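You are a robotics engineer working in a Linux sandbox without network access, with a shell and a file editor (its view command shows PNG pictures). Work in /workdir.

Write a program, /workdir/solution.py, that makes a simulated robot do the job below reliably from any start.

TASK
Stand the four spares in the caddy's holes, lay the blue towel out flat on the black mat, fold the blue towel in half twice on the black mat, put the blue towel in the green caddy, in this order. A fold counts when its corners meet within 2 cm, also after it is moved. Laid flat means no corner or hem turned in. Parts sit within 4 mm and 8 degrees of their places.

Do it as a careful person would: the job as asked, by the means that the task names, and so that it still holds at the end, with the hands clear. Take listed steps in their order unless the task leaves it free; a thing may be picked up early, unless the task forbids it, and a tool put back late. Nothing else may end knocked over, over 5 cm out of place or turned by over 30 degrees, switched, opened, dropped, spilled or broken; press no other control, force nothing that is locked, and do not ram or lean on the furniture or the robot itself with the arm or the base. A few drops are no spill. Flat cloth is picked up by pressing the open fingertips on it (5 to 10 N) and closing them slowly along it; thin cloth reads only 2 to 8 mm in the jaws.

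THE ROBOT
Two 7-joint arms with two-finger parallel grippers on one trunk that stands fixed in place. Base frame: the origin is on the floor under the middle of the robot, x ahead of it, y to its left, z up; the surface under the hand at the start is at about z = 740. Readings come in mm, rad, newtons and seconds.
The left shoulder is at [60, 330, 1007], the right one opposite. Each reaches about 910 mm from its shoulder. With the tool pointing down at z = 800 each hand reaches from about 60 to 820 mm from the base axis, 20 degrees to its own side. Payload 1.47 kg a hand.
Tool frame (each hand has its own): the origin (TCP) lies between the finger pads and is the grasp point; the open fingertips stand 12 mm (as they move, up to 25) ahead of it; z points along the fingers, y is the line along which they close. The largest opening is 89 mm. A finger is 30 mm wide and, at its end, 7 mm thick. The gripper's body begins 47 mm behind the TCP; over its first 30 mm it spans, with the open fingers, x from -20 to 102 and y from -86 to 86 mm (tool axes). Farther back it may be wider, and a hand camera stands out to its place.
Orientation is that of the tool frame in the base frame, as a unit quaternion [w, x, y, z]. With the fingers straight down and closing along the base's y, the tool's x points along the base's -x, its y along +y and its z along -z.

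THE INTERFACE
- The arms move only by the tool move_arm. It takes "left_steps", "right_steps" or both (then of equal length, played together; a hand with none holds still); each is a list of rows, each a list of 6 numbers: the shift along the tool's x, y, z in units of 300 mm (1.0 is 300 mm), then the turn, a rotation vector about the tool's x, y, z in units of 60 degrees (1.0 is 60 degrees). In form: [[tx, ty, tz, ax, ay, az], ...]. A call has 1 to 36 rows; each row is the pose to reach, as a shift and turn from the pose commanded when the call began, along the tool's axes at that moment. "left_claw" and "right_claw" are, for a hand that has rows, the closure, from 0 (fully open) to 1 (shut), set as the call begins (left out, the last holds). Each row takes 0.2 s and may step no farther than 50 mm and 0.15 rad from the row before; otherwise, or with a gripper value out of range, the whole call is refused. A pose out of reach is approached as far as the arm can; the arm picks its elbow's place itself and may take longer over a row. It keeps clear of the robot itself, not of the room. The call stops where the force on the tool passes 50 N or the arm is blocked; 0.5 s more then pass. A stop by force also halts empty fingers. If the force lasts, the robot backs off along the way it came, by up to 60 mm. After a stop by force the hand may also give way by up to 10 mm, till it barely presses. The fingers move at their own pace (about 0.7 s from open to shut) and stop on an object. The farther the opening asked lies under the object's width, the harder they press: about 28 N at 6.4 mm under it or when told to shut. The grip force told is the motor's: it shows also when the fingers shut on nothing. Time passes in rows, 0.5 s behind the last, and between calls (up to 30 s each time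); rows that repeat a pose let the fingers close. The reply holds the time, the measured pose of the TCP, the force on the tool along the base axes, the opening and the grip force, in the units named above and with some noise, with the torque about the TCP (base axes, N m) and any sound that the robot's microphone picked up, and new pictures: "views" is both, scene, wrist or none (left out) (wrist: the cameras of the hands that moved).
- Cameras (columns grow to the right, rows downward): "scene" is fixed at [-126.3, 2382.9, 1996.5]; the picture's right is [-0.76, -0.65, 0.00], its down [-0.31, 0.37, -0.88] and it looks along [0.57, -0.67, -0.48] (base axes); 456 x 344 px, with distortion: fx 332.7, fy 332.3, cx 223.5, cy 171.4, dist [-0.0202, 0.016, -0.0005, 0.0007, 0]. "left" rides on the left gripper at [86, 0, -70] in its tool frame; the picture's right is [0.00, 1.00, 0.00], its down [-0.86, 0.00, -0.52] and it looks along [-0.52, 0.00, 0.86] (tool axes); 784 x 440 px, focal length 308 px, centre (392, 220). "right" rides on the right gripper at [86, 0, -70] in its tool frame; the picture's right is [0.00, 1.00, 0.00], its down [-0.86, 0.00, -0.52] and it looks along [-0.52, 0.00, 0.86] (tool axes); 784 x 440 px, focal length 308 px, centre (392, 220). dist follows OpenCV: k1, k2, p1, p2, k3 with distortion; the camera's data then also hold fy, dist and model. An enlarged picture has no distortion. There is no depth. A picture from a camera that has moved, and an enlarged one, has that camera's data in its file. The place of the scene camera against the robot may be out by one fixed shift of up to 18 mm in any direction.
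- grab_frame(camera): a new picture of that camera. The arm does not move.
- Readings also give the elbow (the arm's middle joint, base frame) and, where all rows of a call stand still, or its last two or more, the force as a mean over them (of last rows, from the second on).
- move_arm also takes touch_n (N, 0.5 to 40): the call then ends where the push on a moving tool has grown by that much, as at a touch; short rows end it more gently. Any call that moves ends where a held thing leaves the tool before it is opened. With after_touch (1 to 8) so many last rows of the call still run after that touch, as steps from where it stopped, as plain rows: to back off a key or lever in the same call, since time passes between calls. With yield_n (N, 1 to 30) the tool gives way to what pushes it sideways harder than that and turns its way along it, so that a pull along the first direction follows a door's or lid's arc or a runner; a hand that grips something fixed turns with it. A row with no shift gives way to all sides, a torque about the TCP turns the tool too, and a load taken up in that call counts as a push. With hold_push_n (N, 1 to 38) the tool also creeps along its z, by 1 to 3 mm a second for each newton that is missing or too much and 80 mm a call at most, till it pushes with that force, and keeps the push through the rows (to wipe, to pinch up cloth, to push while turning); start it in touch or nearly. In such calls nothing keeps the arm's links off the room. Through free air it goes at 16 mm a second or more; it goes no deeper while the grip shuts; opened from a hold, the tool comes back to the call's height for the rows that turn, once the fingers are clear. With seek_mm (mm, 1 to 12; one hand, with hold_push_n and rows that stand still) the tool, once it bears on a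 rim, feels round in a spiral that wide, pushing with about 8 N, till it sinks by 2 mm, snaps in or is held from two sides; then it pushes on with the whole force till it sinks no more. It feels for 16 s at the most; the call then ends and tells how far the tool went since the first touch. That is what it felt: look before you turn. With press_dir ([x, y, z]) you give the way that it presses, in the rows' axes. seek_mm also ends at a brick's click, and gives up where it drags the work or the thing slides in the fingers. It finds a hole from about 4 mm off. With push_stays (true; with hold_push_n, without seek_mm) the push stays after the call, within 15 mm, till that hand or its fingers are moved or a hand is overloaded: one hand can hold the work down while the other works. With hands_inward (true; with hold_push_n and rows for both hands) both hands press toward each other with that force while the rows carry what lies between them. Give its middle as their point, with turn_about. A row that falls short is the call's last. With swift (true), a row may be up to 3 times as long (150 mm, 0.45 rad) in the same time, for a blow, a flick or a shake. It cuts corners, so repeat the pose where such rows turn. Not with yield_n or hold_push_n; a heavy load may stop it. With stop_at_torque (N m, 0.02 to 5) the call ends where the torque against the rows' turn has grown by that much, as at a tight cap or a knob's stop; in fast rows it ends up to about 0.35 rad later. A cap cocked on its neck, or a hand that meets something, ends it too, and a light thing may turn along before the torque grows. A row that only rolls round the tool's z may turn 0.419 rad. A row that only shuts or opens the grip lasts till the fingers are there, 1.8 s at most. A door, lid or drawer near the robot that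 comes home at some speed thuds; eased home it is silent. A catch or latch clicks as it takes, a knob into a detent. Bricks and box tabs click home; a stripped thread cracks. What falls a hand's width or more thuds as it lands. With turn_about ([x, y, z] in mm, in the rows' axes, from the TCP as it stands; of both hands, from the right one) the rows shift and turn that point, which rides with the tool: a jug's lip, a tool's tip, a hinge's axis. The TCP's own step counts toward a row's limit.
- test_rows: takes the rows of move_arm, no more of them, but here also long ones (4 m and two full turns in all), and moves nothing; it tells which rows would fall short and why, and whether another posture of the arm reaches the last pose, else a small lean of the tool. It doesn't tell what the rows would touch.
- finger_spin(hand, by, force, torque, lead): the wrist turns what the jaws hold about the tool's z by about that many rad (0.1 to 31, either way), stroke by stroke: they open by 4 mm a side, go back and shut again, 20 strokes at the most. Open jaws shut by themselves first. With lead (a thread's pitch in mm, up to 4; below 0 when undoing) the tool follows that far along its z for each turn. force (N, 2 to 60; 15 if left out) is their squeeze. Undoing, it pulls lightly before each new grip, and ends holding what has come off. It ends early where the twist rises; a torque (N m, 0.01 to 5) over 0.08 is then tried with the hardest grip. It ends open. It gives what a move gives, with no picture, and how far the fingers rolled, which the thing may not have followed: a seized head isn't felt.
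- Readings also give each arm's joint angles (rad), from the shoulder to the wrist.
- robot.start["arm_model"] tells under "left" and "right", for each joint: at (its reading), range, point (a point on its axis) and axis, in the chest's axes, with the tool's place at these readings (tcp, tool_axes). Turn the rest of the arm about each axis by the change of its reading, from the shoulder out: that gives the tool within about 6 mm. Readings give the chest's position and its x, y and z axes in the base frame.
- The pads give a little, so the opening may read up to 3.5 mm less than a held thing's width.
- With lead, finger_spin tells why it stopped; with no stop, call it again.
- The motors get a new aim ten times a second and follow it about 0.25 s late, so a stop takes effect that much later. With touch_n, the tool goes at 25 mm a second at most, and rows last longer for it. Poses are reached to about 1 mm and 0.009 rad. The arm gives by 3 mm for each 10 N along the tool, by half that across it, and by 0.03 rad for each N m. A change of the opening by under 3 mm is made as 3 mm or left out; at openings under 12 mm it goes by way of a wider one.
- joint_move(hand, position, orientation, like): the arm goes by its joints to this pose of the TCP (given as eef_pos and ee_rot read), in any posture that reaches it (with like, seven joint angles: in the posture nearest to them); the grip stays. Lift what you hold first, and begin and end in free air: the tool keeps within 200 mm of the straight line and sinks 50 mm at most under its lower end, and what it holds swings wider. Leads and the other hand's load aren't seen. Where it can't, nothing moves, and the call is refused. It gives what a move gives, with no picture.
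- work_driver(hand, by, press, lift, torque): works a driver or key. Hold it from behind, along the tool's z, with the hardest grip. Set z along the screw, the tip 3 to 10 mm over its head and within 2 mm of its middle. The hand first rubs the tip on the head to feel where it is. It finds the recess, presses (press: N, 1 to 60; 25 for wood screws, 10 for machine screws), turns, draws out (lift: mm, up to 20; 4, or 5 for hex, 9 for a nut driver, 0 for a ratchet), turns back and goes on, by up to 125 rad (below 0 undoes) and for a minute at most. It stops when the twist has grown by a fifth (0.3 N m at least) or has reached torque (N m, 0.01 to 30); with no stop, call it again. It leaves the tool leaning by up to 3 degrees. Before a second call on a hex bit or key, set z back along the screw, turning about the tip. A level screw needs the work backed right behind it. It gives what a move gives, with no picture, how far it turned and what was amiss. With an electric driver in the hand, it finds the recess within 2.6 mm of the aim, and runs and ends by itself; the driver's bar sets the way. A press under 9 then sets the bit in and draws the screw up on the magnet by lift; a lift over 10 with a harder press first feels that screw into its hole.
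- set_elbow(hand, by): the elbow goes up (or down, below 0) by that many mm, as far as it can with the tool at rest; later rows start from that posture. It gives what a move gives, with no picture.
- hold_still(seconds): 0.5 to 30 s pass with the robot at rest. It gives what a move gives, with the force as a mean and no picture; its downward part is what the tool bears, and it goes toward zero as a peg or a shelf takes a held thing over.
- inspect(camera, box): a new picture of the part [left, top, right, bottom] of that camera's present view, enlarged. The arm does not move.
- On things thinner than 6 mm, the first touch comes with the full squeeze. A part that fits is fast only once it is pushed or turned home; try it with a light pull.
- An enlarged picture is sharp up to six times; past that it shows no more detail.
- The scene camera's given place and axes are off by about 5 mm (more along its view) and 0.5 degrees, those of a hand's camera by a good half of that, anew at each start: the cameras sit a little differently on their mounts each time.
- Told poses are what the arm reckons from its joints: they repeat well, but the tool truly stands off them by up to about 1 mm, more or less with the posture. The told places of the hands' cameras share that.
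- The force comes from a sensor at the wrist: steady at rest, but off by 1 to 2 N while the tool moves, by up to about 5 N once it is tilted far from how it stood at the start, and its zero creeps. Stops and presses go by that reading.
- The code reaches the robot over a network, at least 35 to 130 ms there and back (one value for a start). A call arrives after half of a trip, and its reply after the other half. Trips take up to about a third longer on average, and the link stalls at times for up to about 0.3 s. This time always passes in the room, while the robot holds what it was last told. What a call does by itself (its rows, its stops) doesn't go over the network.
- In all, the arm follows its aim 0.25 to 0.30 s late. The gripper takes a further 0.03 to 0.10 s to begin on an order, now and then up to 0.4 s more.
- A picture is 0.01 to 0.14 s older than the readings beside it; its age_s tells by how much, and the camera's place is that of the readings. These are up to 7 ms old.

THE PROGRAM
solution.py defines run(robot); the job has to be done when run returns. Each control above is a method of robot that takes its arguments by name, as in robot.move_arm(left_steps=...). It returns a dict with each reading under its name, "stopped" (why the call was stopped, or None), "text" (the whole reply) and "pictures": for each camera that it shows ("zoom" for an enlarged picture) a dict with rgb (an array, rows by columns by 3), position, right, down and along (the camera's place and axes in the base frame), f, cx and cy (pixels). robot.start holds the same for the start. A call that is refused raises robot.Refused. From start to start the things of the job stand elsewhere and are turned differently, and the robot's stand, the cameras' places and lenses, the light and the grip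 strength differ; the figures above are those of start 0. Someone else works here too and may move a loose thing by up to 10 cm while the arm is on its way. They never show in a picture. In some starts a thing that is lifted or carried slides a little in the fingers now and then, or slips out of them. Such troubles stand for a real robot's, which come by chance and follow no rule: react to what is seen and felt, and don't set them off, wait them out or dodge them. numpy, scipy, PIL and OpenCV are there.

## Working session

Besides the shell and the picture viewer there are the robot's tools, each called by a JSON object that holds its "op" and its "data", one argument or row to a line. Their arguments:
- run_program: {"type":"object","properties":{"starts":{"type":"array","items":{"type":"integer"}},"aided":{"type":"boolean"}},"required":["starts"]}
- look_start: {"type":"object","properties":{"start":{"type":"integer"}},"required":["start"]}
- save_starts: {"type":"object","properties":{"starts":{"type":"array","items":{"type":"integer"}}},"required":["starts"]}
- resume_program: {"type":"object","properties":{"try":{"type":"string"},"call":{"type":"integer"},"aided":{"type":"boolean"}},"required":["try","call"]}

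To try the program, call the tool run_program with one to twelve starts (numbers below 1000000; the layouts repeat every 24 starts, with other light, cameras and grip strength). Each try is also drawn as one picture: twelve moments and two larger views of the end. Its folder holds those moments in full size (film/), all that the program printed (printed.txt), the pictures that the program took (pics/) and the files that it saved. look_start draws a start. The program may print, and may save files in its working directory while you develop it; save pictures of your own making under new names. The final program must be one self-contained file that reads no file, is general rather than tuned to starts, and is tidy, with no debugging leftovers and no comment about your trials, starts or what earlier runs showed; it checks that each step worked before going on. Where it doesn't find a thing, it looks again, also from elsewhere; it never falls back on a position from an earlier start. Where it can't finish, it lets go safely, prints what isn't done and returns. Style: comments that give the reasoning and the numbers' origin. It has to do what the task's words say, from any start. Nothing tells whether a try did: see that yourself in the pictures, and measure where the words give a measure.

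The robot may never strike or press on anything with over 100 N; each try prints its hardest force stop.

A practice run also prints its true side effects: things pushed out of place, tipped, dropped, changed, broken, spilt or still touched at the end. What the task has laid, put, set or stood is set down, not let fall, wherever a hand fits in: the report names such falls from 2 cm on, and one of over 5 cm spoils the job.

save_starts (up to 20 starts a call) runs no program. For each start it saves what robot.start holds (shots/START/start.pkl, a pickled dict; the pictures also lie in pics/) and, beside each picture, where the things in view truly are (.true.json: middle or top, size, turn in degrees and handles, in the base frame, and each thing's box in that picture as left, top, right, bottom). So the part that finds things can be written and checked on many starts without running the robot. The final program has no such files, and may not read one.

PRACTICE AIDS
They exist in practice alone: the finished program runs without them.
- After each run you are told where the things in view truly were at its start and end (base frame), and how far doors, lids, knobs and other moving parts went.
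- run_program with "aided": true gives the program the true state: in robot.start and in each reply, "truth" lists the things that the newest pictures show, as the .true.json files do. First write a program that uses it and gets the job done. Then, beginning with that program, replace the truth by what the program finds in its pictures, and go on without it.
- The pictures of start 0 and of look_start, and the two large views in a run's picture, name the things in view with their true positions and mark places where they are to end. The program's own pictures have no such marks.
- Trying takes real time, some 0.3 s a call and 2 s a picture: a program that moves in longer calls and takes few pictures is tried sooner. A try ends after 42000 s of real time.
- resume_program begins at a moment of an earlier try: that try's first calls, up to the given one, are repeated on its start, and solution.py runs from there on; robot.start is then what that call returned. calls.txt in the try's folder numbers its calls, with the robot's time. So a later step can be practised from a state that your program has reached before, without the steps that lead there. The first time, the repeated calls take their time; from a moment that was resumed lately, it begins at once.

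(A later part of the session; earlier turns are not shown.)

View /tmp/a.png

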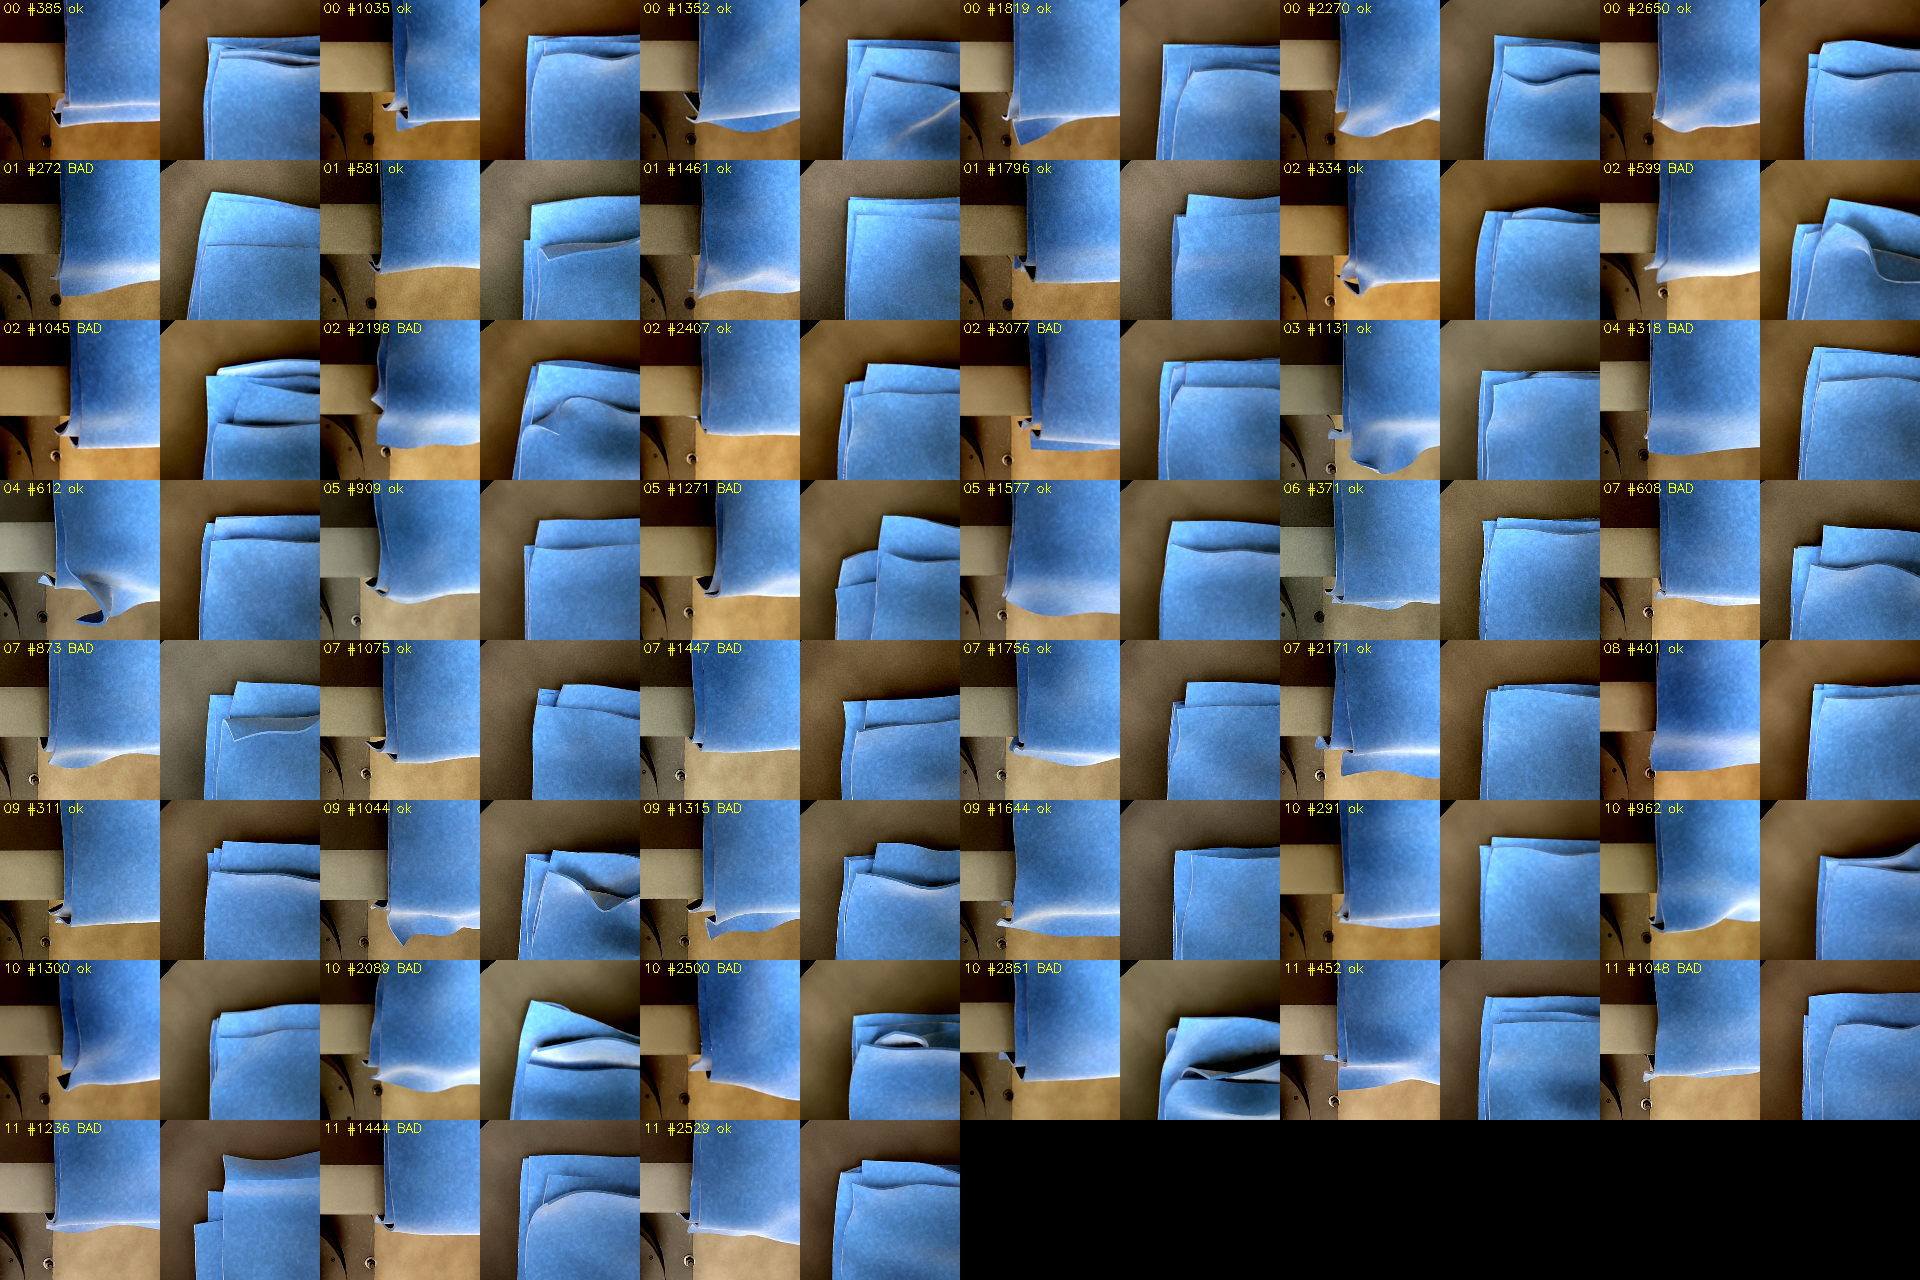

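```bash
cd /workdir/src && wc -l *.py && cat d_4fold.py
```

```text
    10 _entry.py
     9 _v.py
   460 a_base.py
   226 b_find.py
   375 c_spares.py
   237 d_1see.py
   256 d_2handle.py
   193 d_3spread.py
   399 d_4fold.py
   106 dbg.py
     0 none.py
    19 x10.py
    41 x11.py
     8 x12.py
    35 x4.py
    30 x5.py
    33 x6.py
     5 x7.py
    14 x8.py
    44 x9.py
  2500 total


# ---------------------------------------------------------------------------------- folding

# The second fold needs a grip on both layers, and a pinch takes only the upper one. So the first
# fold is laid with its near side just over the table's edge, where it can be taken by its faces.
OVERHANG = 29
# No fold lands to better than 10 mm or so. The upper half is laid short, so that the corners of
# both halves show, and is then slid into place.
SHORT = 36
MEETING = 20                             # the task's limit for the gap between corners
CURL = 10                                # a corner this much higher than it should lie is ironed
BLUNT = 10.5                             # a curled corner falls up to 9 mm short of its point, a dog-ear more
# Gripped by its closed side, the folded towel's upper half draws back by about 6 mm, and on the way it
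# shifts as much to the left. So it is given half of that as a lead, ahead and to the right.
LEAD = (3, -3)


def look_closely(rig, point, layers):
    """The shape of the folded towel on the mat."""
    stand_by(rig, 'left')
    for offset in ELSEWHERE / 2:
        rig.posture('right', looking(at_height(point, MAT + 300) - [40, 0, 0] + offset))
        rig.grip('right', WIDE)
        shape = find_towel(rig.view('right'), around(point, 420), MAT + 2.5 * layers)
        if shape is not None:
            keep(shape.view, 'close'); towel(); note('box', Box.around(shape.outline)); gaps('fold%d' % (layers // 2))  #DBG
            return shape
    raise Setback('the towel is not to be seen')


def close_ups(rig, frame):
    """Two enlarged pictures of the frame's corner, slanting in from outside so that the layers' edges show."""
    views = []
    for beyond, row in ((85, 260), (24, 166)):        # from 170 mm up that is 27 and 8 degrees aslant
        pose = looking(frame.point(z=MAT + 170) + beyond * toward(frame.heading + 45), tool(frame.heading + 45, 20))
        if not views:
            rig.posture('right', raised(pose, 10))
        rig.move({'right': pose}, WIDE, rest=2)
        views.append(rig.view('right', [232, row, 552, row + 180]))
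        keep(views[-1], DBG.get('stage', '') + ' %d' % beyond); DBG['log'][-1][4]['frame'] = tuple(frame)  #DBG
    return views


def open_corner(box, layers):
    """The frame on the corner where the towel's own corners lie: ahead and to the left."""
    return Box(box.point(box.length / 2, box.width / 2, MAT + 2 * layers), box.heading, 0, 0)


def find_tips(rig, frame):
    tips = locate_tips(close_ups(rig, frame), frame)
    state('tips %s %s' % (DBG.get('stage'), np.round([tips.top] + tips.others, 1).tolist())); note('blunt', tips.blunt)  #DBG
    return tips


def find_hems(rig, bench, half):
    """The y of the upper hem and of the towel's outline, where they go over the table's edge."""
    frame = open_corner(half, 2)
    frame = frame._replace(centre=frame.point(bench.edge + 35 - frame.centre[0], 0, CLOTH))
    rays = np.array([[frame.point(ahead, left, CLOTH) for left in np.arange(-65, 20, 0.5)] for ahead in np.arange(-32, 10, 0.7)])
    hems = np.mean([trace_layers(view, rays)[:2] for view in close_ups(rig, frame)], 0)[:, :20, 1].mean(1)
    state('hems %s' % hems.round(1).tolist())  #DBG
    return hems


def fold_once(rig, bench, shape):
    """Pinches up the towel's short middle line, so that its halves hang side by side, and lays them down."""
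    corners = sorted((corner.point for corner in shape.corners), key=lambda point: point[0])
    near, far = (np.mean(pair, 0) + [0, SHORT / 2, 0] for pair in (corners[:2], corners[2:]))
    way = unit(far - near)
    # One hand works behind the other; with these leans the arms' middles stay 150 mm apart.
    # A leaning finger touches with its near edge, so the two spots are not equally far in.
    leans = {'right': 15, 'left': 28}
    spots = {'right': far - 25 * way, 'left': near + 13 * way + [0, 2, 0]}
    pinch(rig, {hand: (spots[hand], tool(heading_of(way), leans[hand])) for hand in leans})
    xs = {hand: bench.edge - OVERHANG + 0.98 * (rig.position(hand) + [25, 0, 0] - near) @ way for hand in HANDS}
    hems = bench.mat.centre[1] + LENGTH / 4

    def routes(*stages):
        return {hand: [(np.array([xs[hand], hems - right, MAT + height]), turn([1, 0, 0], tilt) @ tool(0, leans[hand]))
                       for right, height, tilt in stages] for hand in HANDS}

    rig.move(routes((hems - near[1], 110, 0), (-20, 208, 0), (-78, 232, 0)), rest=4)
    # The hems touch the mat at a height of 190 mm. The hands keep moving on from before that,
    # so that both hems trail and neither is rolled under.
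    rig.move(routes((-68, 211, 0), (-5, 168, 0)), step=10)
    towel('trailing')  #DBG
    rig.move(routes((85, 90, 8), (LENGTH / 2, 38, 15)), step=20)
    check_cloth(rig, HANDS)
    release(rig, HANDS)
    return Box.around(look_closely(rig, np.array([bench.edge + 100, hems - LENGTH / 4]), 2).outline)


def slide_corner(rig, frame, layers, tip, shift):
    """Slides the top layer by its corner. It springs back by a millimetre for each layer of the pile."""
    shift = at_height(shift, 0)
    if np.linalg.norm(shift) > 32:
        raise Setback('the layers lie too far askew')
    slide(rig, frame._replace(centre=tip).point(-22, -16), shift + layers * unit(shift))


def match_hems(rig, bench, half):
    """Slides the upper half on to the lower; returns their far corner, and the y of their hems at the table's edge."""
    DBG['stage'] = 'far'  #DBG
    frame = open_corner(half, 2)
    for again in (True, False):
        top, others, blunt = find_tips(rig, frame)
        if not others:
            raise Setback('the corner of the lower half does not show')
        bottom = max(others, key=lambda tip: tip @ toward(frame.heading + 65))
        curled = [tip for tip in (bottom, top) if tip[2] > CLOTH + CURL or tip is top and blunt > BLUNT]
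        if not (again and curled):
            break
        for tip in curled:
            iron(rig, tip, frame.heading + 45)
    if blunt > BLUNT:
        raise Setback('a corner has turned under')
    # Cloth can only be pulled: so toward the robot at its near end, and away from it at its far end.
    back = min(bottom[0] - top[0], 0) - 1
    for _ in range(3):
        DBG['stage'] = 'near'  #DBG
        upper, outline = find_hems(rig, bench, half)
        DBG['stage'] = 'far'  #DBG
        if outline - upper < 7 and not back:
            check_gap(distance(top[:2], bottom[:2]), 11)
            return (top + bottom) / 2, (upper + outline) / 2
        # The far end follows by up to 0.9 as much, and must not overshoot.
        left = min(outline - upper - 1, max(bottom[1] - top[1], 0) + 12)
        slide(rig, np.array([bench.edge + 45, upper - 16, 0]), np.array([back, left, 0]))
        back = 0
        for again in (True, True, False):
            top = find_tips(rig, frame).top
            if not again or distance(top[:2], bottom[:2]) < 5:
                break
            slide_corner(rig, frame, 2, top, bottom - top)
    raise Setback('the halves would not match')


def gap_of(tips, *hidden):
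    """The greatest distance between two corners. A blunt one is less surely placed, and counts for more."""
    pairs = combinations([tips.top, *tips.others, *hidden], 2)
    return max(distance(*pair) for pair in pairs) + 2 * max(tips.blunt - 7, 0)


def check_gap(gap, limit):
    if gap > limit:
        raise Setback(f'the corners lie {gap:.0f} mm apart')


def square_up(rig, pile, lowest):
    """Irons the top corner and slides the upper half to its lead over the lowest corner; returns the corners' gap."""
    frame, irons = open_corner(pile, 4), 1
    goal, second = frame._replace(centre=lowest).point(*LEAD), at_height(lowest, CLOTH + 3)
    for again in (True, True, True, False):
        top, others, blunt = tips = find_tips(rig, frame)
        # A corner that shows ahead of the lowest is the third layer's, which slides with the top one.
        upper = np.mean([top] + [tip for tip in others if (tip - lowest) @ toward(frame.heading) > 4][:1], 0)
        if again and irons and (top[2] > CLOTH + 3 + CURL or blunt > BLUNT):
            irons -= 1
            iron(rig, top, frame.heading + 45)
        elif again and distance(upper[:2], goal[:2]) > 6:
            slide_corner(rig, frame, 4, top, goal - upper)
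            second = second + 0.4 * at_height(goal - upper, 0)      # the second layer may come along unseen
        else:
            break
    gap = gap_of(tips, at_height(lowest, CLOTH), second)
    gaps('%s(%d)' % (DBG.get('stage'), gap))  #DBG
    return gap


def tidy_up(rig, pile):
    """Slides the upper half up again if the move has drawn it back; returns the corners' gap.

    On the caddy's smooth floor the second layer comes along by half and covers the lowest. So the
    slide is kept short, and as it may hide a corner it is not trusted to gain more than 7 mm.
    """
    frame = open_corner(pile, 4)
    top, others, _ = tips = find_tips(rig, frame)
    lowest = at_height(max([top, *others], key=lambda tip: tip @ toward(frame.heading)), CLOTH + 1)
    gap = gap_of(tips, lowest)
    gaps('%s(%d)' % (DBG.get('stage'), gap))  #DBG
    if gap < 15.5 or distance(top[:2], lowest[:2]) < 8:
        return gap
    slide_corner(rig, frame, 4, top, 0.55 * (lowest - top))
    return max(gap_of(find_tips(rig, frame), lowest), gap - 7)


def by_faces(hand, tip, pitch, opening=0.):
    """The pose with the lower fingertip at `tip`, the fingers pointing ahead and `pitch` below level.

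    The cameras are outward. The wrist gets straight at a pitch of 57 degrees; with cos 57 = 0.55 of
    the arm's bearing as its slant, the hand is then in the arm's plane and the forearm need not turn over.
    """
    slant = 0.55 * bearing(hand, (540, tip[1]))
    axes = turn([0, 1, 0], pitch) @ turn(UP, slant) @ tool(0, 90, -90 * SIDE[hand])
    return np.array(tip, float) - axes @ [0, -SIDE[hand] * opening / 2, finger_length(opening)], axes


def bending_up(hand, y):
    """Two poses between which the wrist goes from bent down to bent up within the arm's plane."""
    return [outstretched(hand, (x, y, MAT + height), lean, -90 * SIDE[hand]) for x, height, lean in ((500, 230, 15), (460, 130, 55))]


LEVEL = 29                               # any nearer to level, the forearm meets the trunk


def take_near_side(rig, edge, grips):
    """Scoops up the side that droops over the table's edge and grips it at {hand: point}."""
    def routes(hands, *stages):
        return {hand: [by_faces(hand, (edge - back if back else grips[hand][0], grips[hand][1], grips[hand][2] + up), LEVEL, opening)
                       for back, up, opening in stages] for hand in hands}

    for hand in ('right', 'left'):
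        rig.posture(hand, bending_up(hand, grips[hand][1])[0])
    rig.move({hand: bending_up(hand, grips[hand][1]) + route for hand, route in routes(HANDS, (50, 40, 75)).items()}, 75)
    # A crumpled corner reads 10 mm. That does no harm on the right, where it is only the end of the first fold.
    hands, most = HANDS, {'left': 6, 'right': 12}
    for gap in (7, 10, 5):
        rig.move(routes(hands, (50, -42, 75)), 75)
        # Drawing back as it rises, a finger straightens the cloth rather than rucking it.
        rig.move(routes(hands, (gap, -42, 75), (gap, -28, 75), (None, 0, 75)), step=5, touch_n=4)
        note('scooped', gap, rig.stopped)  #DBG
        if not rig.stopped:
            for opening in (50, 25, 0):
                rig.move(routes(hands, (None, 0, opening)), opening, rest=2)
            note('held', [rig.opening(hand) for hand in HANDS], why(rig), rig.reply['right_elbow']); towel()  #DBG
            hands = [hand for hand in hands if not EMPTY < rig.opening(hand) < most[hand]]
            if not hands:
                return
            rig.move(routes(hands, (None, 0, 25)), 25, rest=2)
        rig.move(routes(hands, (55, -10, 25)), step=15)
    raise Setback('the side at the edge could not be gripped')


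# The way of the fingertips in the second fold: the part of the way across, the height and the hands'
# pitch. The arc is flattened to 90 mm from 107, to leave the other half in peace.
TURN_OVER = ((0.04, 22, 35), (0.17, 53, 45), (0.34, 77, 58), (0.52, 86, 70), (0.7, 78, 80), (0.88, 52, 88), (1, 16, 94))


def fold_again(rig, bench, half, corner, hem):
    """Turns the near half over on to the far half by its two corners."""
    inside = {'left': 14, 'right': LENGTH / 2 - 18}
    fars = {hand: Box(corner, half.heading, 0, 0).point(0, -inside[hand], TABLE + 2) for hand in HANDS}
    # The jaws take 12 mm of the side. Let go from 18 mm up, that falls forward by 30 mm.
    grips = {hand: np.array([fars[hand][0] - WIDTH + 12, hem - inside[hand], TABLE + 2]) for hand in HANDS}
    if max(grip[0] for grip in grips.values()) > bench.edge:
        raise Setback('too little of the towel is over the edge')
    grips = {hand: np.minimum(grip, [bench.edge - 4, np.inf, np.inf]) for hand, grip in grips.items()}
    starts = {hand: grip + [3, 0, 0] for hand, grip in grips.items()}
    ends = {hand: far + [LEAD[0] + 3 - 30, 0, 0] for hand, far in fars.items()}
    note('ends', ends, starts, half)  #DBG
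    try:
        take_near_side(rig, bench.edge, grips)
        rig.move({hand: [by_faces(hand, starts[hand] + part * (ends[hand] - starts[hand]) + up * UP, pitch)
                         for part, up, pitch in TURN_OVER] for hand in HANDS}, step=15, rest=1)
        towel('landed')  #DBG
        check_cloth(rig, HANDS)
    except Setback:
        rig.grip(HANDS, 14)
        rig.move({hand: [(rig.position(hand) - 25 * rig.axes(hand)[:, 2], None), *bending_up(hand, starts[hand][1])[::-1]]
                  for hand in HANDS})
        rig.grip(HANDS, WIDE)
        raise
    # Going on ahead, the near fingers stroke the hems down.
    rig.grip(HANDS, 20)
    rig.move({hand: [by_faces(hand, ends[hand] + [ahead, 0, up], pitch) for ahead, up, pitch in ((16, 26, 88), (20, 100, 70))]
              for hand in HANDS}, step=15)
    shape = look_closely(rig, half.point(WIDTH / 4), 4)
    note('shadows', shape.shadows() * 1000)  #DBG
    if shape.shadows() > 0.09:                        # wrinkles give up to 0.07, a loose flap 0.1 or more
        raise Setback('a layer was left behind')
    return Box.around(shape.outline)


def carry(rig, pile, floor):
    """Takes the folded towel by its closed side and lays it in the caddy, the open side first."""
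    # A deep bite arches the layers up instead, and that draws the top one back.
    for bite in (12, 15, 18):
        shape = look_closely(rig, pile.centre, 4)
        pile = Box.around(shape.outline)
        side = pile.point(-pile.length / 2)
        side = side - shape.depth(side) * toward(pile.heading)
        scrape(rig, side, toward(pile.heading), bite)
        state('scraped %d %.1f' % (bite, rig.opening('right'))); DBG.setdefault('op', []).append(rig.opening('right'))  #DBG
        if rig.opening('right') > 3.2:                # four layers read 4 mm or more, the outer two alone up to 2.7
            break
        rig.move({'right': (rig.position('right') - 10 * UP - 8 * toward(pile.heading), None)})
        release(rig, ['right'])
    else:
        raise Setback('the folded towel could not be gripped')

    def route(*stages):
        return {'right': [raised(touching(floor.point(ahead, left), tool(floor.heading) @ turn([-1, 0, 0], tilt), 0), height)
                          for ahead, left, height, tilt in stages]}

    # Hanging free, the layers would spread. So the open side trails all the way: round a bend on the mat,
    # in which the corners are on the outside, and then over the caddy's rim.
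    pivot = at_height(rig.position('right'), MAT + finger_length(0) + 20) + 45 * toward(pile.heading - 90)
    rig.move({'right': [(pivot + 45 * toward(pile.heading + 90 + angle), tool(pile.heading - 90 + angle))
                        for angle in range(0, 91, 15)]}, step=12)
    state('turned')  #DBG
    rim = floor.width / 2
    rig.move(route((-15, rim + 85, 21, 0), (-10, rim + 50, 43, 0), (-5, rim - 15, 43, 0)), step=10)
    state('on rim')  #DBG
    # At the end the hand tilts, to keep its body off the wall behind the caddy.
    rig.move(route((0, rim - 50, 29, 5), (5, 31 - rim, 10, 14)), step=10)
    state('laid')  #DBG
    check_cloth(rig, ['right'])
    release(rig, ['right'], 26)


def look_into(rig, floor):
    """The towel's shape in the caddy, or None."""
    rig.posture('right', looking(floor.point(-40, 0, MAT + 300)))
    rig.grip('right', WIDE)
    shape = find_towel(rig.view('right'), floor._replace(width=floor.width + 60), CADDY_FLOOR + 10)
    if shape: keep(shape.view, 'in'); towel(); note('box', Box.around(shape.outline, 90)); gaps('in')  #DBG
    return shape


def fetch_back(rig, floor):
    """Takes the towel out of the caddy again, if there is enough of it to pinch; returns where it was let go."""
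    shape = look_into(rig, floor)
    spots = [floor.point(ahead, left) for ahead in range(-40, 41, 10) for left in range(-30, 61, 10)]
    if shape is None or max(map(shape.depth, spots)) < PINCH / 2:
        return None
    pinch(rig, {'right': (max(spots, key=shape.depth), tool(floor.heading + 90))})
    # Rising any higher over the caddy, the forearm would meet the wall.
    rig.move({'right': [(at_height(rig.position('right'), MAT + 170), None),
                        outstretched('right', floor.point(-40, floor.width / 2 + 70, MAT + 320), 20)]})
    return lay_in_row(rig, 'right')


def stow(rig, pile, floor):
    """Lays the folded towel in the caddy; returns the rectangle round it."""
    carry(rig, pile, floor)
    shape = look_into(rig, floor)
    if shape is None or not floor.holds(shape.outline, 2).all():
        raise Setback('the towel is not wholly in the caddy')
    return Box.around(shape.outline, floor.heading + 90)


def fold_twice(rig, bench, shape):
    """Returns the rectangle round the folded towel, and its corners' gap."""
    half = fold_once(rig, bench, shape)
    corner, hem = match_hems(rig, bench, half)
    half = Box.around(look_closely(rig, half.centre, 2).outline)
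    pile = fold_again(rig, bench, half, corner, hem)
    DBG['stage'] = 'pile'  #DBG
    return pile, square_up(rig, pile, corner)


def do_towel(rig, bench, done):
    """Spreads, folds and stows the towel. A fold cannot be undone neatly, so after a bad one it starts afresh."""
    held, floor = None, None
    while rig.time_used() < 1:
        del done[1:]
        try:
            if floor:
                held, floor = fetch_back(rig, floor) or held, None
            shape = spread(rig, bench, held)
            done.append(STEPS[1])
            DBG.pop('order', 0); state('flat')  #DBG
            # A gap is measured to about 3.5 mm. Less of that is kept in hand as the time runs out.
            limit = MEETING - 3.5 + 2.5 * rig.time_used()
            pile, gap = fold_twice(rig, bench, shape)
            check_gap(gap, limit)
            done.append(STEPS[2])
            floor = compartment_of(search(rig, find_caddy, 'the caddy'))
            note('floor', floor); DBG['stage'] = 'caddy'  #DBG
            gap = tidy_up(rig, stow(rig, pile, floor))
            gaps('end(%d)' % gap)  #DBG
            check_gap(gap, limit)
            done.append(STEPS[3])
            return
        except Setback as setback:
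            held = recover(rig, bench, setback) or [bench.mat.point(bench.mat.length / 2)]
    raise Setback('the time is up')


# ---------------------------------------------------------------------------------- the job

STEPS = ('standing the spares in the caddy', 'laying the towel flat', 'folding the towel twice',
         'putting the towel in the caddy')


def run(robot):
    rig, done = Rig(robot), []
    try:
        bench = set_up(rig)
        missing = stand_spares(rig, bench.mat)
        if missing:                                   # the towel would be spread over them
            raise Setback(f'the {" and the ".join(missing)} could not be seated')
        done.append(STEPS[0])
        do_towel(rig, bench, done)
        print('The job is done.')
    except Setback as setback:                        # each step has already freed the hands
        print(f'Giving up: {setback}. Not done: {", ".join(STEPS[len(done):])}.')
    finally: say(DBG.get('areas'), DBG.get('gaps')); dbg_end()  #DBG
```

```bash
cd /workdir/src && cat d_2handle.py d_3spread.py
```

```text
# ---------------------------------------------------------------------------------- handling cloth

EMPTY = 0.9                              # shut jaws read up to 0.4 mm; with one layer in them, 1.5 or more
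PINCH = 42                               # jaws this wide raise a ridge; narrower ones slide over the cloth


def touching(point, axes, opening):
    """The pose in which the fingertips' lowest edge is on the mat at the point."""
    edge = [-15 * np.sign(axes[2, 0]) * (abs(axes[2, 0]) > 0.05), 0, finger_length(opening)]
    return at_height(point, MAT) - axes @ edge, axes


def reach_down(rig, hand, spot, heading):
    """The steepest orientation that reaches the spot with the jaws closing across a heading, or None.

    Both fingertips have to touch, so the tool can lean only along that heading; backward by
    little, as that brings the camera down. Far out, or where the wrist would have to wind round
    the other way, the heading gives way toward the arm's.
    """
    toward_arm = bearing(hand, spot) - heading
    for give, lean in ((0, 0), (0, 15), (0, -15), (25, 0), (0, 28), (25, 28), (50, 28), (75, 28)):
        axes = tool(heading + np.clip(toward_arm, -give, give), lean)
        if abs(toward_arm) - give < 158 and rig.reaches(hand, raised(touching(spot, axes, PINCH), 10)):
            return axes


def check_cloth(rig, hands):
    for hand in hands:
        if rig.opening(hand) < EMPTY:
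            raise Setback(f'the {hand} hand has no cloth in it')


def pinch(rig, spots):
    """Presses the open fingertips on the cloth at {hand: (point, axes)}, closes them along it and lifts the ridge.

    The hands are so stiff that one layer more under a finger takes the other off the cloth, so
    they are first tilted till both fingers bear.
    """
    def load(hand):
        return np.array([rig.reply[hand + '_ft_force'], rig.reply[hand + '_ft_torque']])

    def press(opening, tilts):
        rig.play({hand: [(rig.position(hand), rig.axes(hand) @ turn([1, 0, 0], tilt))] * 2 for hand, tilt in tilts.items()},
                 opening, hold_push_n=8)

    poses = {hand: touching(*spot, PINCH) for hand, spot in spots.items()}
    for hand in sorted(poses, reverse=True):          # the right hand first, as it has been looking from the middle
        point, axes = raised(poses[hand], 110)        # and drawn back, to keep the elbow bent
        rig.posture(hand, (point - 35 * toward(bearing(hand, point)), axes))
    rig.move({hand: raised(pose, 35) for hand, pose in poses.items()}, PINCH, rest=2)
    free = {hand: load(hand) for hand in poses}
    rig.move({hand: raised(pose, 4) for hand, pose in poses.items()}, step=5, touch_n=6)
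    tilts = dict.fromkeys(poses, 0.)
    for _ in range(6):
        press(PINCH, tilts)
        for hand, tilt in tilts.items():
            push, torque = (load(hand) - free[hand]) @ rig.axes(hand)
            # Where the push acts: -1 and 1 are the two fingertips. A tilt of 1.5 degrees makes up for one layer.
            where = (1000 * torque[0] + finger_length(PINCH) * push[1]) / max(-push[2], 2) / (PINCH / 2 + 3.5)
            tilt = -tilt / 2 if tilt * where < 0 else np.sign(where) * (abs(tilt) or 1.5)
            tilts[hand] = tilt * (abs(where) > 0.6)
            DBG.setdefault('lv', []).append('%s%.1f' % (hand[0], where))  #DBG
        if not any(tilts.values()):
            break
    note('level', PINCH, *DBG.pop('lv'), *[rig.axes(h)[2, 1] * 57.3 for h in poses], *[rig.position(h) for h in poses])  #DBG
    press(0, dict.fromkeys(poses, 0.))
    rig.rise(list(spots), 15)
    note('pinch', [rig.opening(hand) for hand in spots]); towel('pinched')  #DBG
    check_cloth(rig, spots)
    # Far out, an arm can rise only by drawing back.
    rig.move({hand: (rig.position(hand) + [-25, 0, 25], None) for hand in spots})


def scrape(rig, edge, inward, bite):
    """Takes up all layers at a folded edge with the right hand.

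    One finger pins them, `bite` from the edge, while the other runs along the mat and turns the edge
    up. The tilts keep that one 1.2 mm lower: if it bore on the mat, the lower layers would slip from under the pin.
    """
    def tilted(tilt):
        return turn(np.cross(inward, UP), tilt) @ tool(heading_of(inward) - 90)

    def to_pin(axes, opening):
        return axes @ [0, -opening / 2, finger_length(opening)]

    openings = np.linspace(bite + 10, 0, 5)
    pose = at_height(edge + bite * inward, CLOTH) - to_pin(tilted(3), openings[0]), tilted(3)
    rig.posture('right', raised(pose, 110))
    rig.move({'right': raised(pose, 32)}, openings[0], rest=2)
    rig.move({'right': pose}, step=5, touch_n=4)
    rig.play({'right': [rig.pose('right')] * 2}, hold_push_n=10)
    for opening, narrower, tilt in zip(openings, openings[1:], (4, 6, 9, 12)):
        pin = rig.position('right') + to_pin(rig.axes('right'), opening)
        rig.play({'right': [(pin - to_pin(tilted(tilt), narrower), tilted(tilt))] * 2}, hold_push_n=10)
        rig.play({'right': [rig.pose('right')] * 2}, narrower, hold_push_n=10)
    rig.rise('right', 15)


def drag(rig, spots, goals):
    """Slides the towel over the table under the fingertips, which unlike a pinch leaves no crease."""
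    axes = tool(0, 15)
    poses = {hand: touching(spot, axes, PINCH) for hand, spot in spots.items()}
    rig.move({hand: [raised(pose, 110), raised(pose, 20)] for hand, pose in poses.items()}, PINCH)
    rig.move({hand: raised(pose, 3) for hand, pose in poses.items()}, step=5, touch_n=4)
    push = dict(hold_push_n=4, press_dir=(axes.T @ -UP).tolist())
    rig.play({hand: [rig.pose(hand)] * 2 for hand in spots}, **push)
    rig.move({hand: (rig.position(hand) + at_height(goals[hand] - spots[hand], 0), None) for hand in spots}, step=12, **push)
    rig.rise(list(spots), 70)


def press_on(rig, spot, force, heading=0.):
    """Brings the right hand's shut fingertips down on the cloth."""
    pose = touching(spot, tool(heading, 12 * (distance(spot[:2], SHOULDER['right']) > 650)), 0)
    rig.move({'right': [raised(pose, 80), raised(pose, 38)]}, 0)
    rig.move({'right': raised(pose, 2)}, step=5, touch_n=force)


def iron(rig, tip, heading):
    """Strokes a curled corner outward, just clear of the flat cloth, and presses it down."""
    press_on(rig, tip - 36 * toward(heading), 3, heading)
    start = rig.position('right') + 4 * UP
    rig.move({'right': [(start, None), (start + 32 * toward(heading), None)]}, step=4, touch_n=8)
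    rig.play({'right': [rig.pose('right')] * 6}, hold_push_n=10, press_dir=(rig.axes('right').T @ -UP).tolist())
    rig.rise('right', 70)
    state('ironed')  #DBG


def slide(rig, spot, shift):
    """Shifts the top layer alone: cloth slips on cloth more easily than on the fingers or the mat."""
    press_on(rig, spot, 3)
    push = dict(hold_push_n=3, press_dir=(rig.axes('right').T @ -UP).tolist())
    rig.play({'right': [rig.pose('right')] * 2}, **push)
    state('pressed %s' % shift[:2])  #DBG
    rig.move({'right': (rig.position('right') + at_height(shift, 0), None)}, step=4, **push)
    rig.rise('right', 70)
    state('slid')  #DBG


def turn_out(rig, hand, tip, outward):
    """Flips a small dog-ear over from behind and presses it flat; `tip` is the middle of its crease."""
    axes = tool(wrap(heading_of(outward) + 90, 180), 15)
    # The ear is 13 mm high. The fingers get under its point, follow it up and over, and come down on its crease.
    route = [raised(touching(tip + out * outward - 9 * axes[:, 0], axes, 0), up)
             for out, up in ((-40, 90), (-40, 15), (-36, 4), (-14, 4), (-4, 13), (4, 8), (9, 7), (3, 12), (3, 0))]
    rig.posture(hand, raised(route[0], 20))
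    rig.move({hand: route[:2]}, 0, rest=2)
    rig.move({hand: route[2:-1]}, step=4, touch_n=8)
    note('turn out', rig.stopped); towel('stroked')  #DBG
    rig.move({hand: route[-1]}, step=4, touch_n=6)
    rig.move({hand: raised(route[-1], 70)})


def shake(rig, hands, times=2):
    """Jerks the cloth up and down by 100 mm, which shakes out folds that friction would keep."""
    rig.play({hand: [raised(rig.pose(hand), by) for by in (-100, -100, 0, 0) * times + (0, 0)] for hand in hands},
             swift=True)
    check_cloth(rig, hands)


def abreast(rig, base, span, *stages):
    """Routes for two hands side by side through (ahead of the base, height over the mat, lean) stages.

    The jaws close across the line between the hands; each camera stays on the side that it is on.
    """
    line = rig.position('left') - rig.position('right')
    return {hand: [(base.point(ahead, SIDE[hand] * span / 2, MAT + height),
                    tool(base.heading, lean, -90 * np.sign(rig.axes(hand)[:, 0] @ line))) for ahead, height, lean in stages]
            for hand in HANDS}


def front_of(bench, left=0.):
    """A base for two hands on the table's edge, before the middle of the mat."""
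    return around((bench.edge, bench.mat.centre[1] + left), 0)


def stretch(rig, most):
    """Draws the hands apart till the cloth pulls with 3 N; returns the span that leaves it just slack."""
    line = at_height(rig.position('left') - rig.position('right'), 0)
    more = (most * unit(line) - line) / 2
    rig.move({hand: (rig.position(hand) + SIDE[hand] * more, None) for hand in HANDS}, step=5, touch_n=3)
    check_cloth(rig, HANDS)
    note('span', distance(*map(rig.position, HANDS)), [rig.opening(hand) for hand in HANDS])  #DBG
    return distance(*map(rig.position, HANDS)) - 10


def release(rig, hands, opening=32):
    """Lets go and draws off; returns where."""
    points = [rig.position(hand) for hand in hands]
    rig.grip(hands, opening)
    rig.rise(hands, 70)
    return points


def stand_by(rig, hand):
    rig.posture(hand, outstretched(hand, (440, 310 * SIDE[hand], 1100), 25))


def look_at_towel(rig, mat):
    """The towel's shape, from where the open fingers hide nothing on the table."""
    area = mat._replace(centre=mat.point(0, 90), length=mat.length + 160, width=mat.width + 270)
    stand_by(rig, 'left')
    for offset in ELSEWHERE:
        rig.posture('right', looking(np.array([570, -60, MAT + 430]) + offset))
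        rig.grip('right', WIDE)
        shape = find_towel(rig.view('right'), area)
        if shape is not None:
            keep(shape.view, 'towel', [c.point for c in shape.corners]); towel()  #DBG
            return shape
    raise Setback('the towel is not to be seen')


def lay_in_row(rig, hand):
    """Shakes out what one hand holds and draws it down across the mat; returns where it let go."""
    def over(x, outward, height, lean):
        return outstretched(hand, (x, outward * SIDE[hand] - 40, MAT + height), lean)

    rig.move({hand: [over(590, max(SIDE[hand] * (rig.position(hand)[1] + 40), -110), 330, 25), over(610, -110, 360, 30)]})
    shake(rig, [hand])
    rig.move({hand: [over(620, 110, 80, 10), over(620, 170, 45, 0)]})
    return release(rig, [hand])


def put_down(rig, bench):
    """Frees the hands after a setback. Cloth that hangs from them is laid on the mat first.

    Shut jaws count as holding whatever they read, as a thread's breadth of hem is enough to drag
    the towel off the table. Returns where they let it go, or None if none was hanging.
    """
    low = [hand for hand in HANDS if rig.position(hand)[2] < MAT + 110]
    aloft = [hand for hand in HANDS if rig.opening(hand) < 20 and hand not in low]
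    if low:
        rig.move({hand: (at_height(rig.position(hand), MAT + 35), None) for hand in low}, step=5, touch_n=3)
        release(rig, low)
    if len(aloft) == 2:
        span = min(distance(*map(rig.position, HANDS)), 300)
        rig.move(abreast(rig, front_of(bench, 45), span, (110, 370, 10), (110, 230, 10), (230, 45, 10)))
        return release(rig, HANDS)
    if aloft:
        stand_by(rig, OTHER[aloft[0]])
        return lay_in_row(rig, aloft[0])


def recover(rig, bench, setback):
    """Reports a setback and puts the towel down, over again if that meets with one too."""
    print(f'Trying again: {setback}.')
    note('SETBACK', setback)  #DBG
    for _ in range(3):
        try:
            return put_down(rig, bench)
        except Setback as another:
            print(f'Trying again: {another}.')
            note('SETBACK2', another)  #DBG
            if max(map(rig.opening, HANDS)) < 20:     # one hand alone is freer to move
                rig.grip(min(HANDS, key=rig.opening), WIDE)


# ---------------------------------------------------------------------------------- spreading

def within_reach(spot):
    """Both fingertips are on the table, and the hand is clear of the caddy and of the rack at the left."""
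    return spot[0] > 502 and -262 < spot[1] < 215


def trail(rig, shape, held, margin):
    """Takes a heap up by its rim, far from where it was last held, and lays it down in a row."""
    spots = np.stack(np.meshgrid(np.arange(500., 900, 6), np.arange(-300., 300, 6)), -1).reshape(-1, 2)
    spots = [spot for spot in spots if within_reach(spot) and shape.depth(spot) > 20 + margin]
    away = np.mean(held, 0)[:2] if held else np.array([900., 300.])       # at first, away from the rack
    for spot in sorted(spots, key=lambda spot: -distance(spot, away)):
        hand = 'left' if spot[1] > -40 else 'right'
        axes = reach_down(rig, hand, spot, bearing(hand, spot))
        if axes is not None:
            stand_by(rig, OTHER[hand])
            pinch(rig, {hand: (spot, axes)})
            return lay_in_row(rig, hand)
    raise Setback('the towel is out of reach')


def grips_at(rig, spots):
    """{hand: (spot, axes)} with the jaws closing across the line between two spots, if both hands get there.

    The ridge that they raise then runs from hand to hand, and the cloth hangs from it in one plane.
    """
    left, right = sorted(spots, key=lambda spot: -spot[1])
    # The wrists need 150 mm, and one hand cannot work behind the other.
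    if left[1] - right[1] < max(0.5 * distance(left, right), 125):
        return None
    grips = {}
    for hand, spot in zip(HANDS, (left, right)):
        outward = heading_of(SIDE[hand] * (left - right))
        axes = reach_down(rig, hand, spot, outward)
        if axes is None and distance(left, right) > 300:       # there is room for a camera between the hands
            axes = reach_down(rig, hand, spot, wrap(outward + 180))
        if axes is None or not within_reach(spot):
            return None
        grips[hand] = spot, axes
    return grips if rig.room_between({hand: touching(*grip, PINCH) for hand, grip in grips.items()}) > 150 else None


def spot_near(shape, end, other, inward, margin, extra):
    """Where to pinch near one end of a line: on the line, or just inside it if it is a hem."""
    way = unit(other - end)
    across = np.cross(UP, way) if inward is None else inward
    offsets = np.arange(-40 if inward is None else -8, 61, 2)
    for along in range(17 + margin + extra, 100, 3):  # at 17 mm the finger is on the cloth with its whole width
        point = end + along * way
        on = [offset for offset in offsets if shape.depth(point + offset * across) > 0]
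        if len(on) > 18:
            # The outer finger goes 5 mm inside a hem.
            first = on[0] if inward is None or on[0] > offsets[0] else 0
            spot = point + across * min(first + PINCH / 2 + 5 + margin if inward is not None else 10, (first + on[-1]) / 2)
            if within_reach(spot):
                return spot
    return end + 40 * way


def best_grips(rig, shape, held, margin, by_hem):
    """Where the two hands should take the towel next, and the hem that this is, if it is one.

    What hung lowest at the last lay is a true corner and lies open; where it was held it may be
    bunched. Held by a hem that starts at such a corner, all the rest of the towel hangs free.
    """
    def freshness(corner):
        return min(150, *(distance(corner.tip[:2], point[:2]) for point in held))

    hems = [shape.hem_from(corner, way) for corner in shape.corners if corner.square and freshness(corner) > 90
            for way in (1, -1)]
    # Held by a short hem, the towel would only come to lie lengthwise, with its long hems out of reach.
    hems = [hem for hem in hems if by_hem and not (hem.whole and distance(hem.start, hem.end) < WIDTH + 12)]
    DBG['hems'] = hems  #DBG
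    pairs = sorted((pair for pair in combinations(shape.corners, 2) if max(map(freshness, pair)) > 90),
                   key=lambda pair: -distance(pair[0].tip, pair[1].tip) - sum(map(freshness, pair)) / 2)
    for line in sorted(hems, key=lambda hem: -hem.merit) + [Hem(a.tip, b.tip, None, False, 0) for a, b in pairs]:
        extra = 38 * line.short                       # a pinch at the very end would clamp the turned-in side
        note('line', None if line.inward is None else line.whole, distance(line.start, line.end), extra)  #DBG
        grips = grips_at(rig, [spot_near(shape, *ends, line.inward, margin, extra)
                               for ends in ((line.start, line.end), (line.end, line.start))])
        if grips:
            return grips, line
    return None, None


def hang(rig, bench, grips):
    """Lifts the towel by two spots, shakes it and pulls it taut; returns the span of the hands."""
    pinch(rig, grips)
    rig.move(abreast(rig, front_of(bench, 65), distance(*map(rig.position, HANDS)) - 20, (110, 370, 10)))
    span = stretch(rig, DIAGONAL)
    rig.move(abreast(rig, front_of(bench, 65), span - 15, (110, 370, 10)))
    shake(rig, HANDS)
    if DBG.get('scene'): scene('hung')  #DBG
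    return stretch(rig, DIAGONAL)


def draw_on(rig, bench, span, whole):
    """Draws the hanging towel on over the table's edge, which strokes its lower corners open."""
    note('draw on')  #DBG
    # A long hem is held with a span of 320 mm. Any more has to stay off the caddy, any less within reach.
    base = front_of(bench, abs(span - 320) / 2)
    # From a whole hem the full width hangs down; from any other line, less.
    end = WIDTH + 15 if whole else WIDTH - 15
    rig.move(abreast(rig, base, span, (-60, 370, 0), (-60, 90, 0)), rest=2)
    rig.move(abreast(rig, base, span, (end - 90, 60, 8), (end, 34, 17 if whole else 10)), step=25)
    check_cloth(rig, HANDS)
    return release(rig, HANDS)


def far_corners(shape):
    """{hand: point} for the points of the outline that lie farthest ahead and to that hand's side."""
    corners = {hand: shape.outline[(shape.outline @ [1, SIDE[hand], 0]).argmax()] for hand in HANDS}
    if corners['left'][1] - corners['right'][1] < LENGTH - 110:
        raise Setback('the far hem is not spread out')
    return corners


def lay_flat(rig, bench, span):
    """Lays the towel down from its far hem toward the robot.

    The pinch has folded the held hem, so that is let go just past the table's edge, where it
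    drops open. Then the towel is slid back on to the mat.
    """
    note('lay flat')  #DBG
    base = front_of(bench)
    rig.move(abreast(rig, base, span, (323, 290, 35), (323, 250, 35)), rest=2)
    rig.move(abreast(rig, base, span, (128, 80, 5), (-25, 55, 0), (-25, 26, 0)), step=25)
    check_cloth(rig, HANDS)
    release(rig, HANDS)
    mat = bench.mat
    corners = far_corners(look_at_towel(rig, mat))
    spots = {hand: corner - [14, 36 * SIDE[hand], 0] for hand, corner in corners.items()}
    apart = distance(*spots.values())
    goals = {hand: mat.point(WIDTH + 5 - mat.length / 2, SIDE[hand] * apart / 2, CLOTH) for hand in HANDS}
    drag(rig, spots, goals)
    return list(goals.values())


def lies_open(shape, mat):
    """Whether the towel is open, on the mat and crosswise. A hem turned in by 15 mm takes 4 percent off the area."""
    tips = [corner.tip for corner in shape.corners]
    return shape.area > 0.99 and len(tips) == 4 and mat.holds(tips, 5).all() and Box.around(tips).width > LENGTH - 20


def smooth_corners(rig, mat, shape):
    """Turns out the open towel's dog-ears, which laying it out again would not; returns its shape."""
    for _ in range(3):
        ears = [corner for corner in shape.corners if not corner.sharp and corner.gap < 20]
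        if not ears or not lies_open(shape, mat):
            break
        outward = unit(np.sign(ears[0].tip - shape.middle) * [1, 1, 0])
        hand = 'left' if outward[1] > 0 else 'right'
        stand_by(rig, OTHER[hand])
        turn_out(rig, hand, ears[0].point - ears[0].gap * outward, outward)
        shape = look_at_towel(rig, mat)
        note('ears', [(int(c.angle), int(c.gap)) for c in shape.corners])  #DBG
    return shape


def spread(rig, bench, held):
    """Lays the towel out again and again, each time by better spots, till it is flat; returns its shape."""
    misses, lays, shorts, opens, laid = 0, 0, 0, 0, False
    while rig.time_used() < 1:
        try:
            shape = look_at_towel(rig, bench.mat)
            note('area', shape.area * 100, TRUTH.get('blue towel', {}).get('lies_open', 0) * 100, [(int(c.angle), int(c.gap)) for c in shape.corners], 'real', time.time() - DBG['t0'])  #DBG
            DBG.setdefault('areas', []).append(int(shape.area * 100))  #DBG
            shape = smooth_corners(rig, bench.mat, shape)
            if lies_open(shape, bench.mat):
                opens += 1                            # what five lays have not sharpened is a curl that has set
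                if all(corner.square if opens > 5 else corner.sharp for corner in shape.corners):
                    return shape
            # Cloth keeps its creases, so the same fault may come back each time. Then the towel is
            # hung by a diagonal instead of a hem, or else bunched up anew.
            margin, afresh = 4 * (misses % 4), not held or misses > 3 or lays > 11
            grips, line = (None, None) if afresh else best_grips(rig, shape, held, margin, shorts < 3)
            if grips is None:
                held, lays, shorts, laid = trail(rig, shape, held, margin), 0, 0, False
            else:
                lays, shorts = lays + 1, shorts + 1 if line.short else 0
                show_grips(shape, grips)  #DBG
                span = hang(rig, bench, grips)
                # If laying it flat has just failed, it is turned over, to be taken by its other hem.
                whole = line.whole and span > LENGTH - 50
                laid = whole and not laid
                held = lay_flat(rig, bench, span) if laid else draw_on(rig, bench, span, whole)
            misses = 0
        except Setback as setback:
            held, misses = recover(rig, bench, setback) or held, misses + 1
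    raise Setback('the towel would not lie flat')
```

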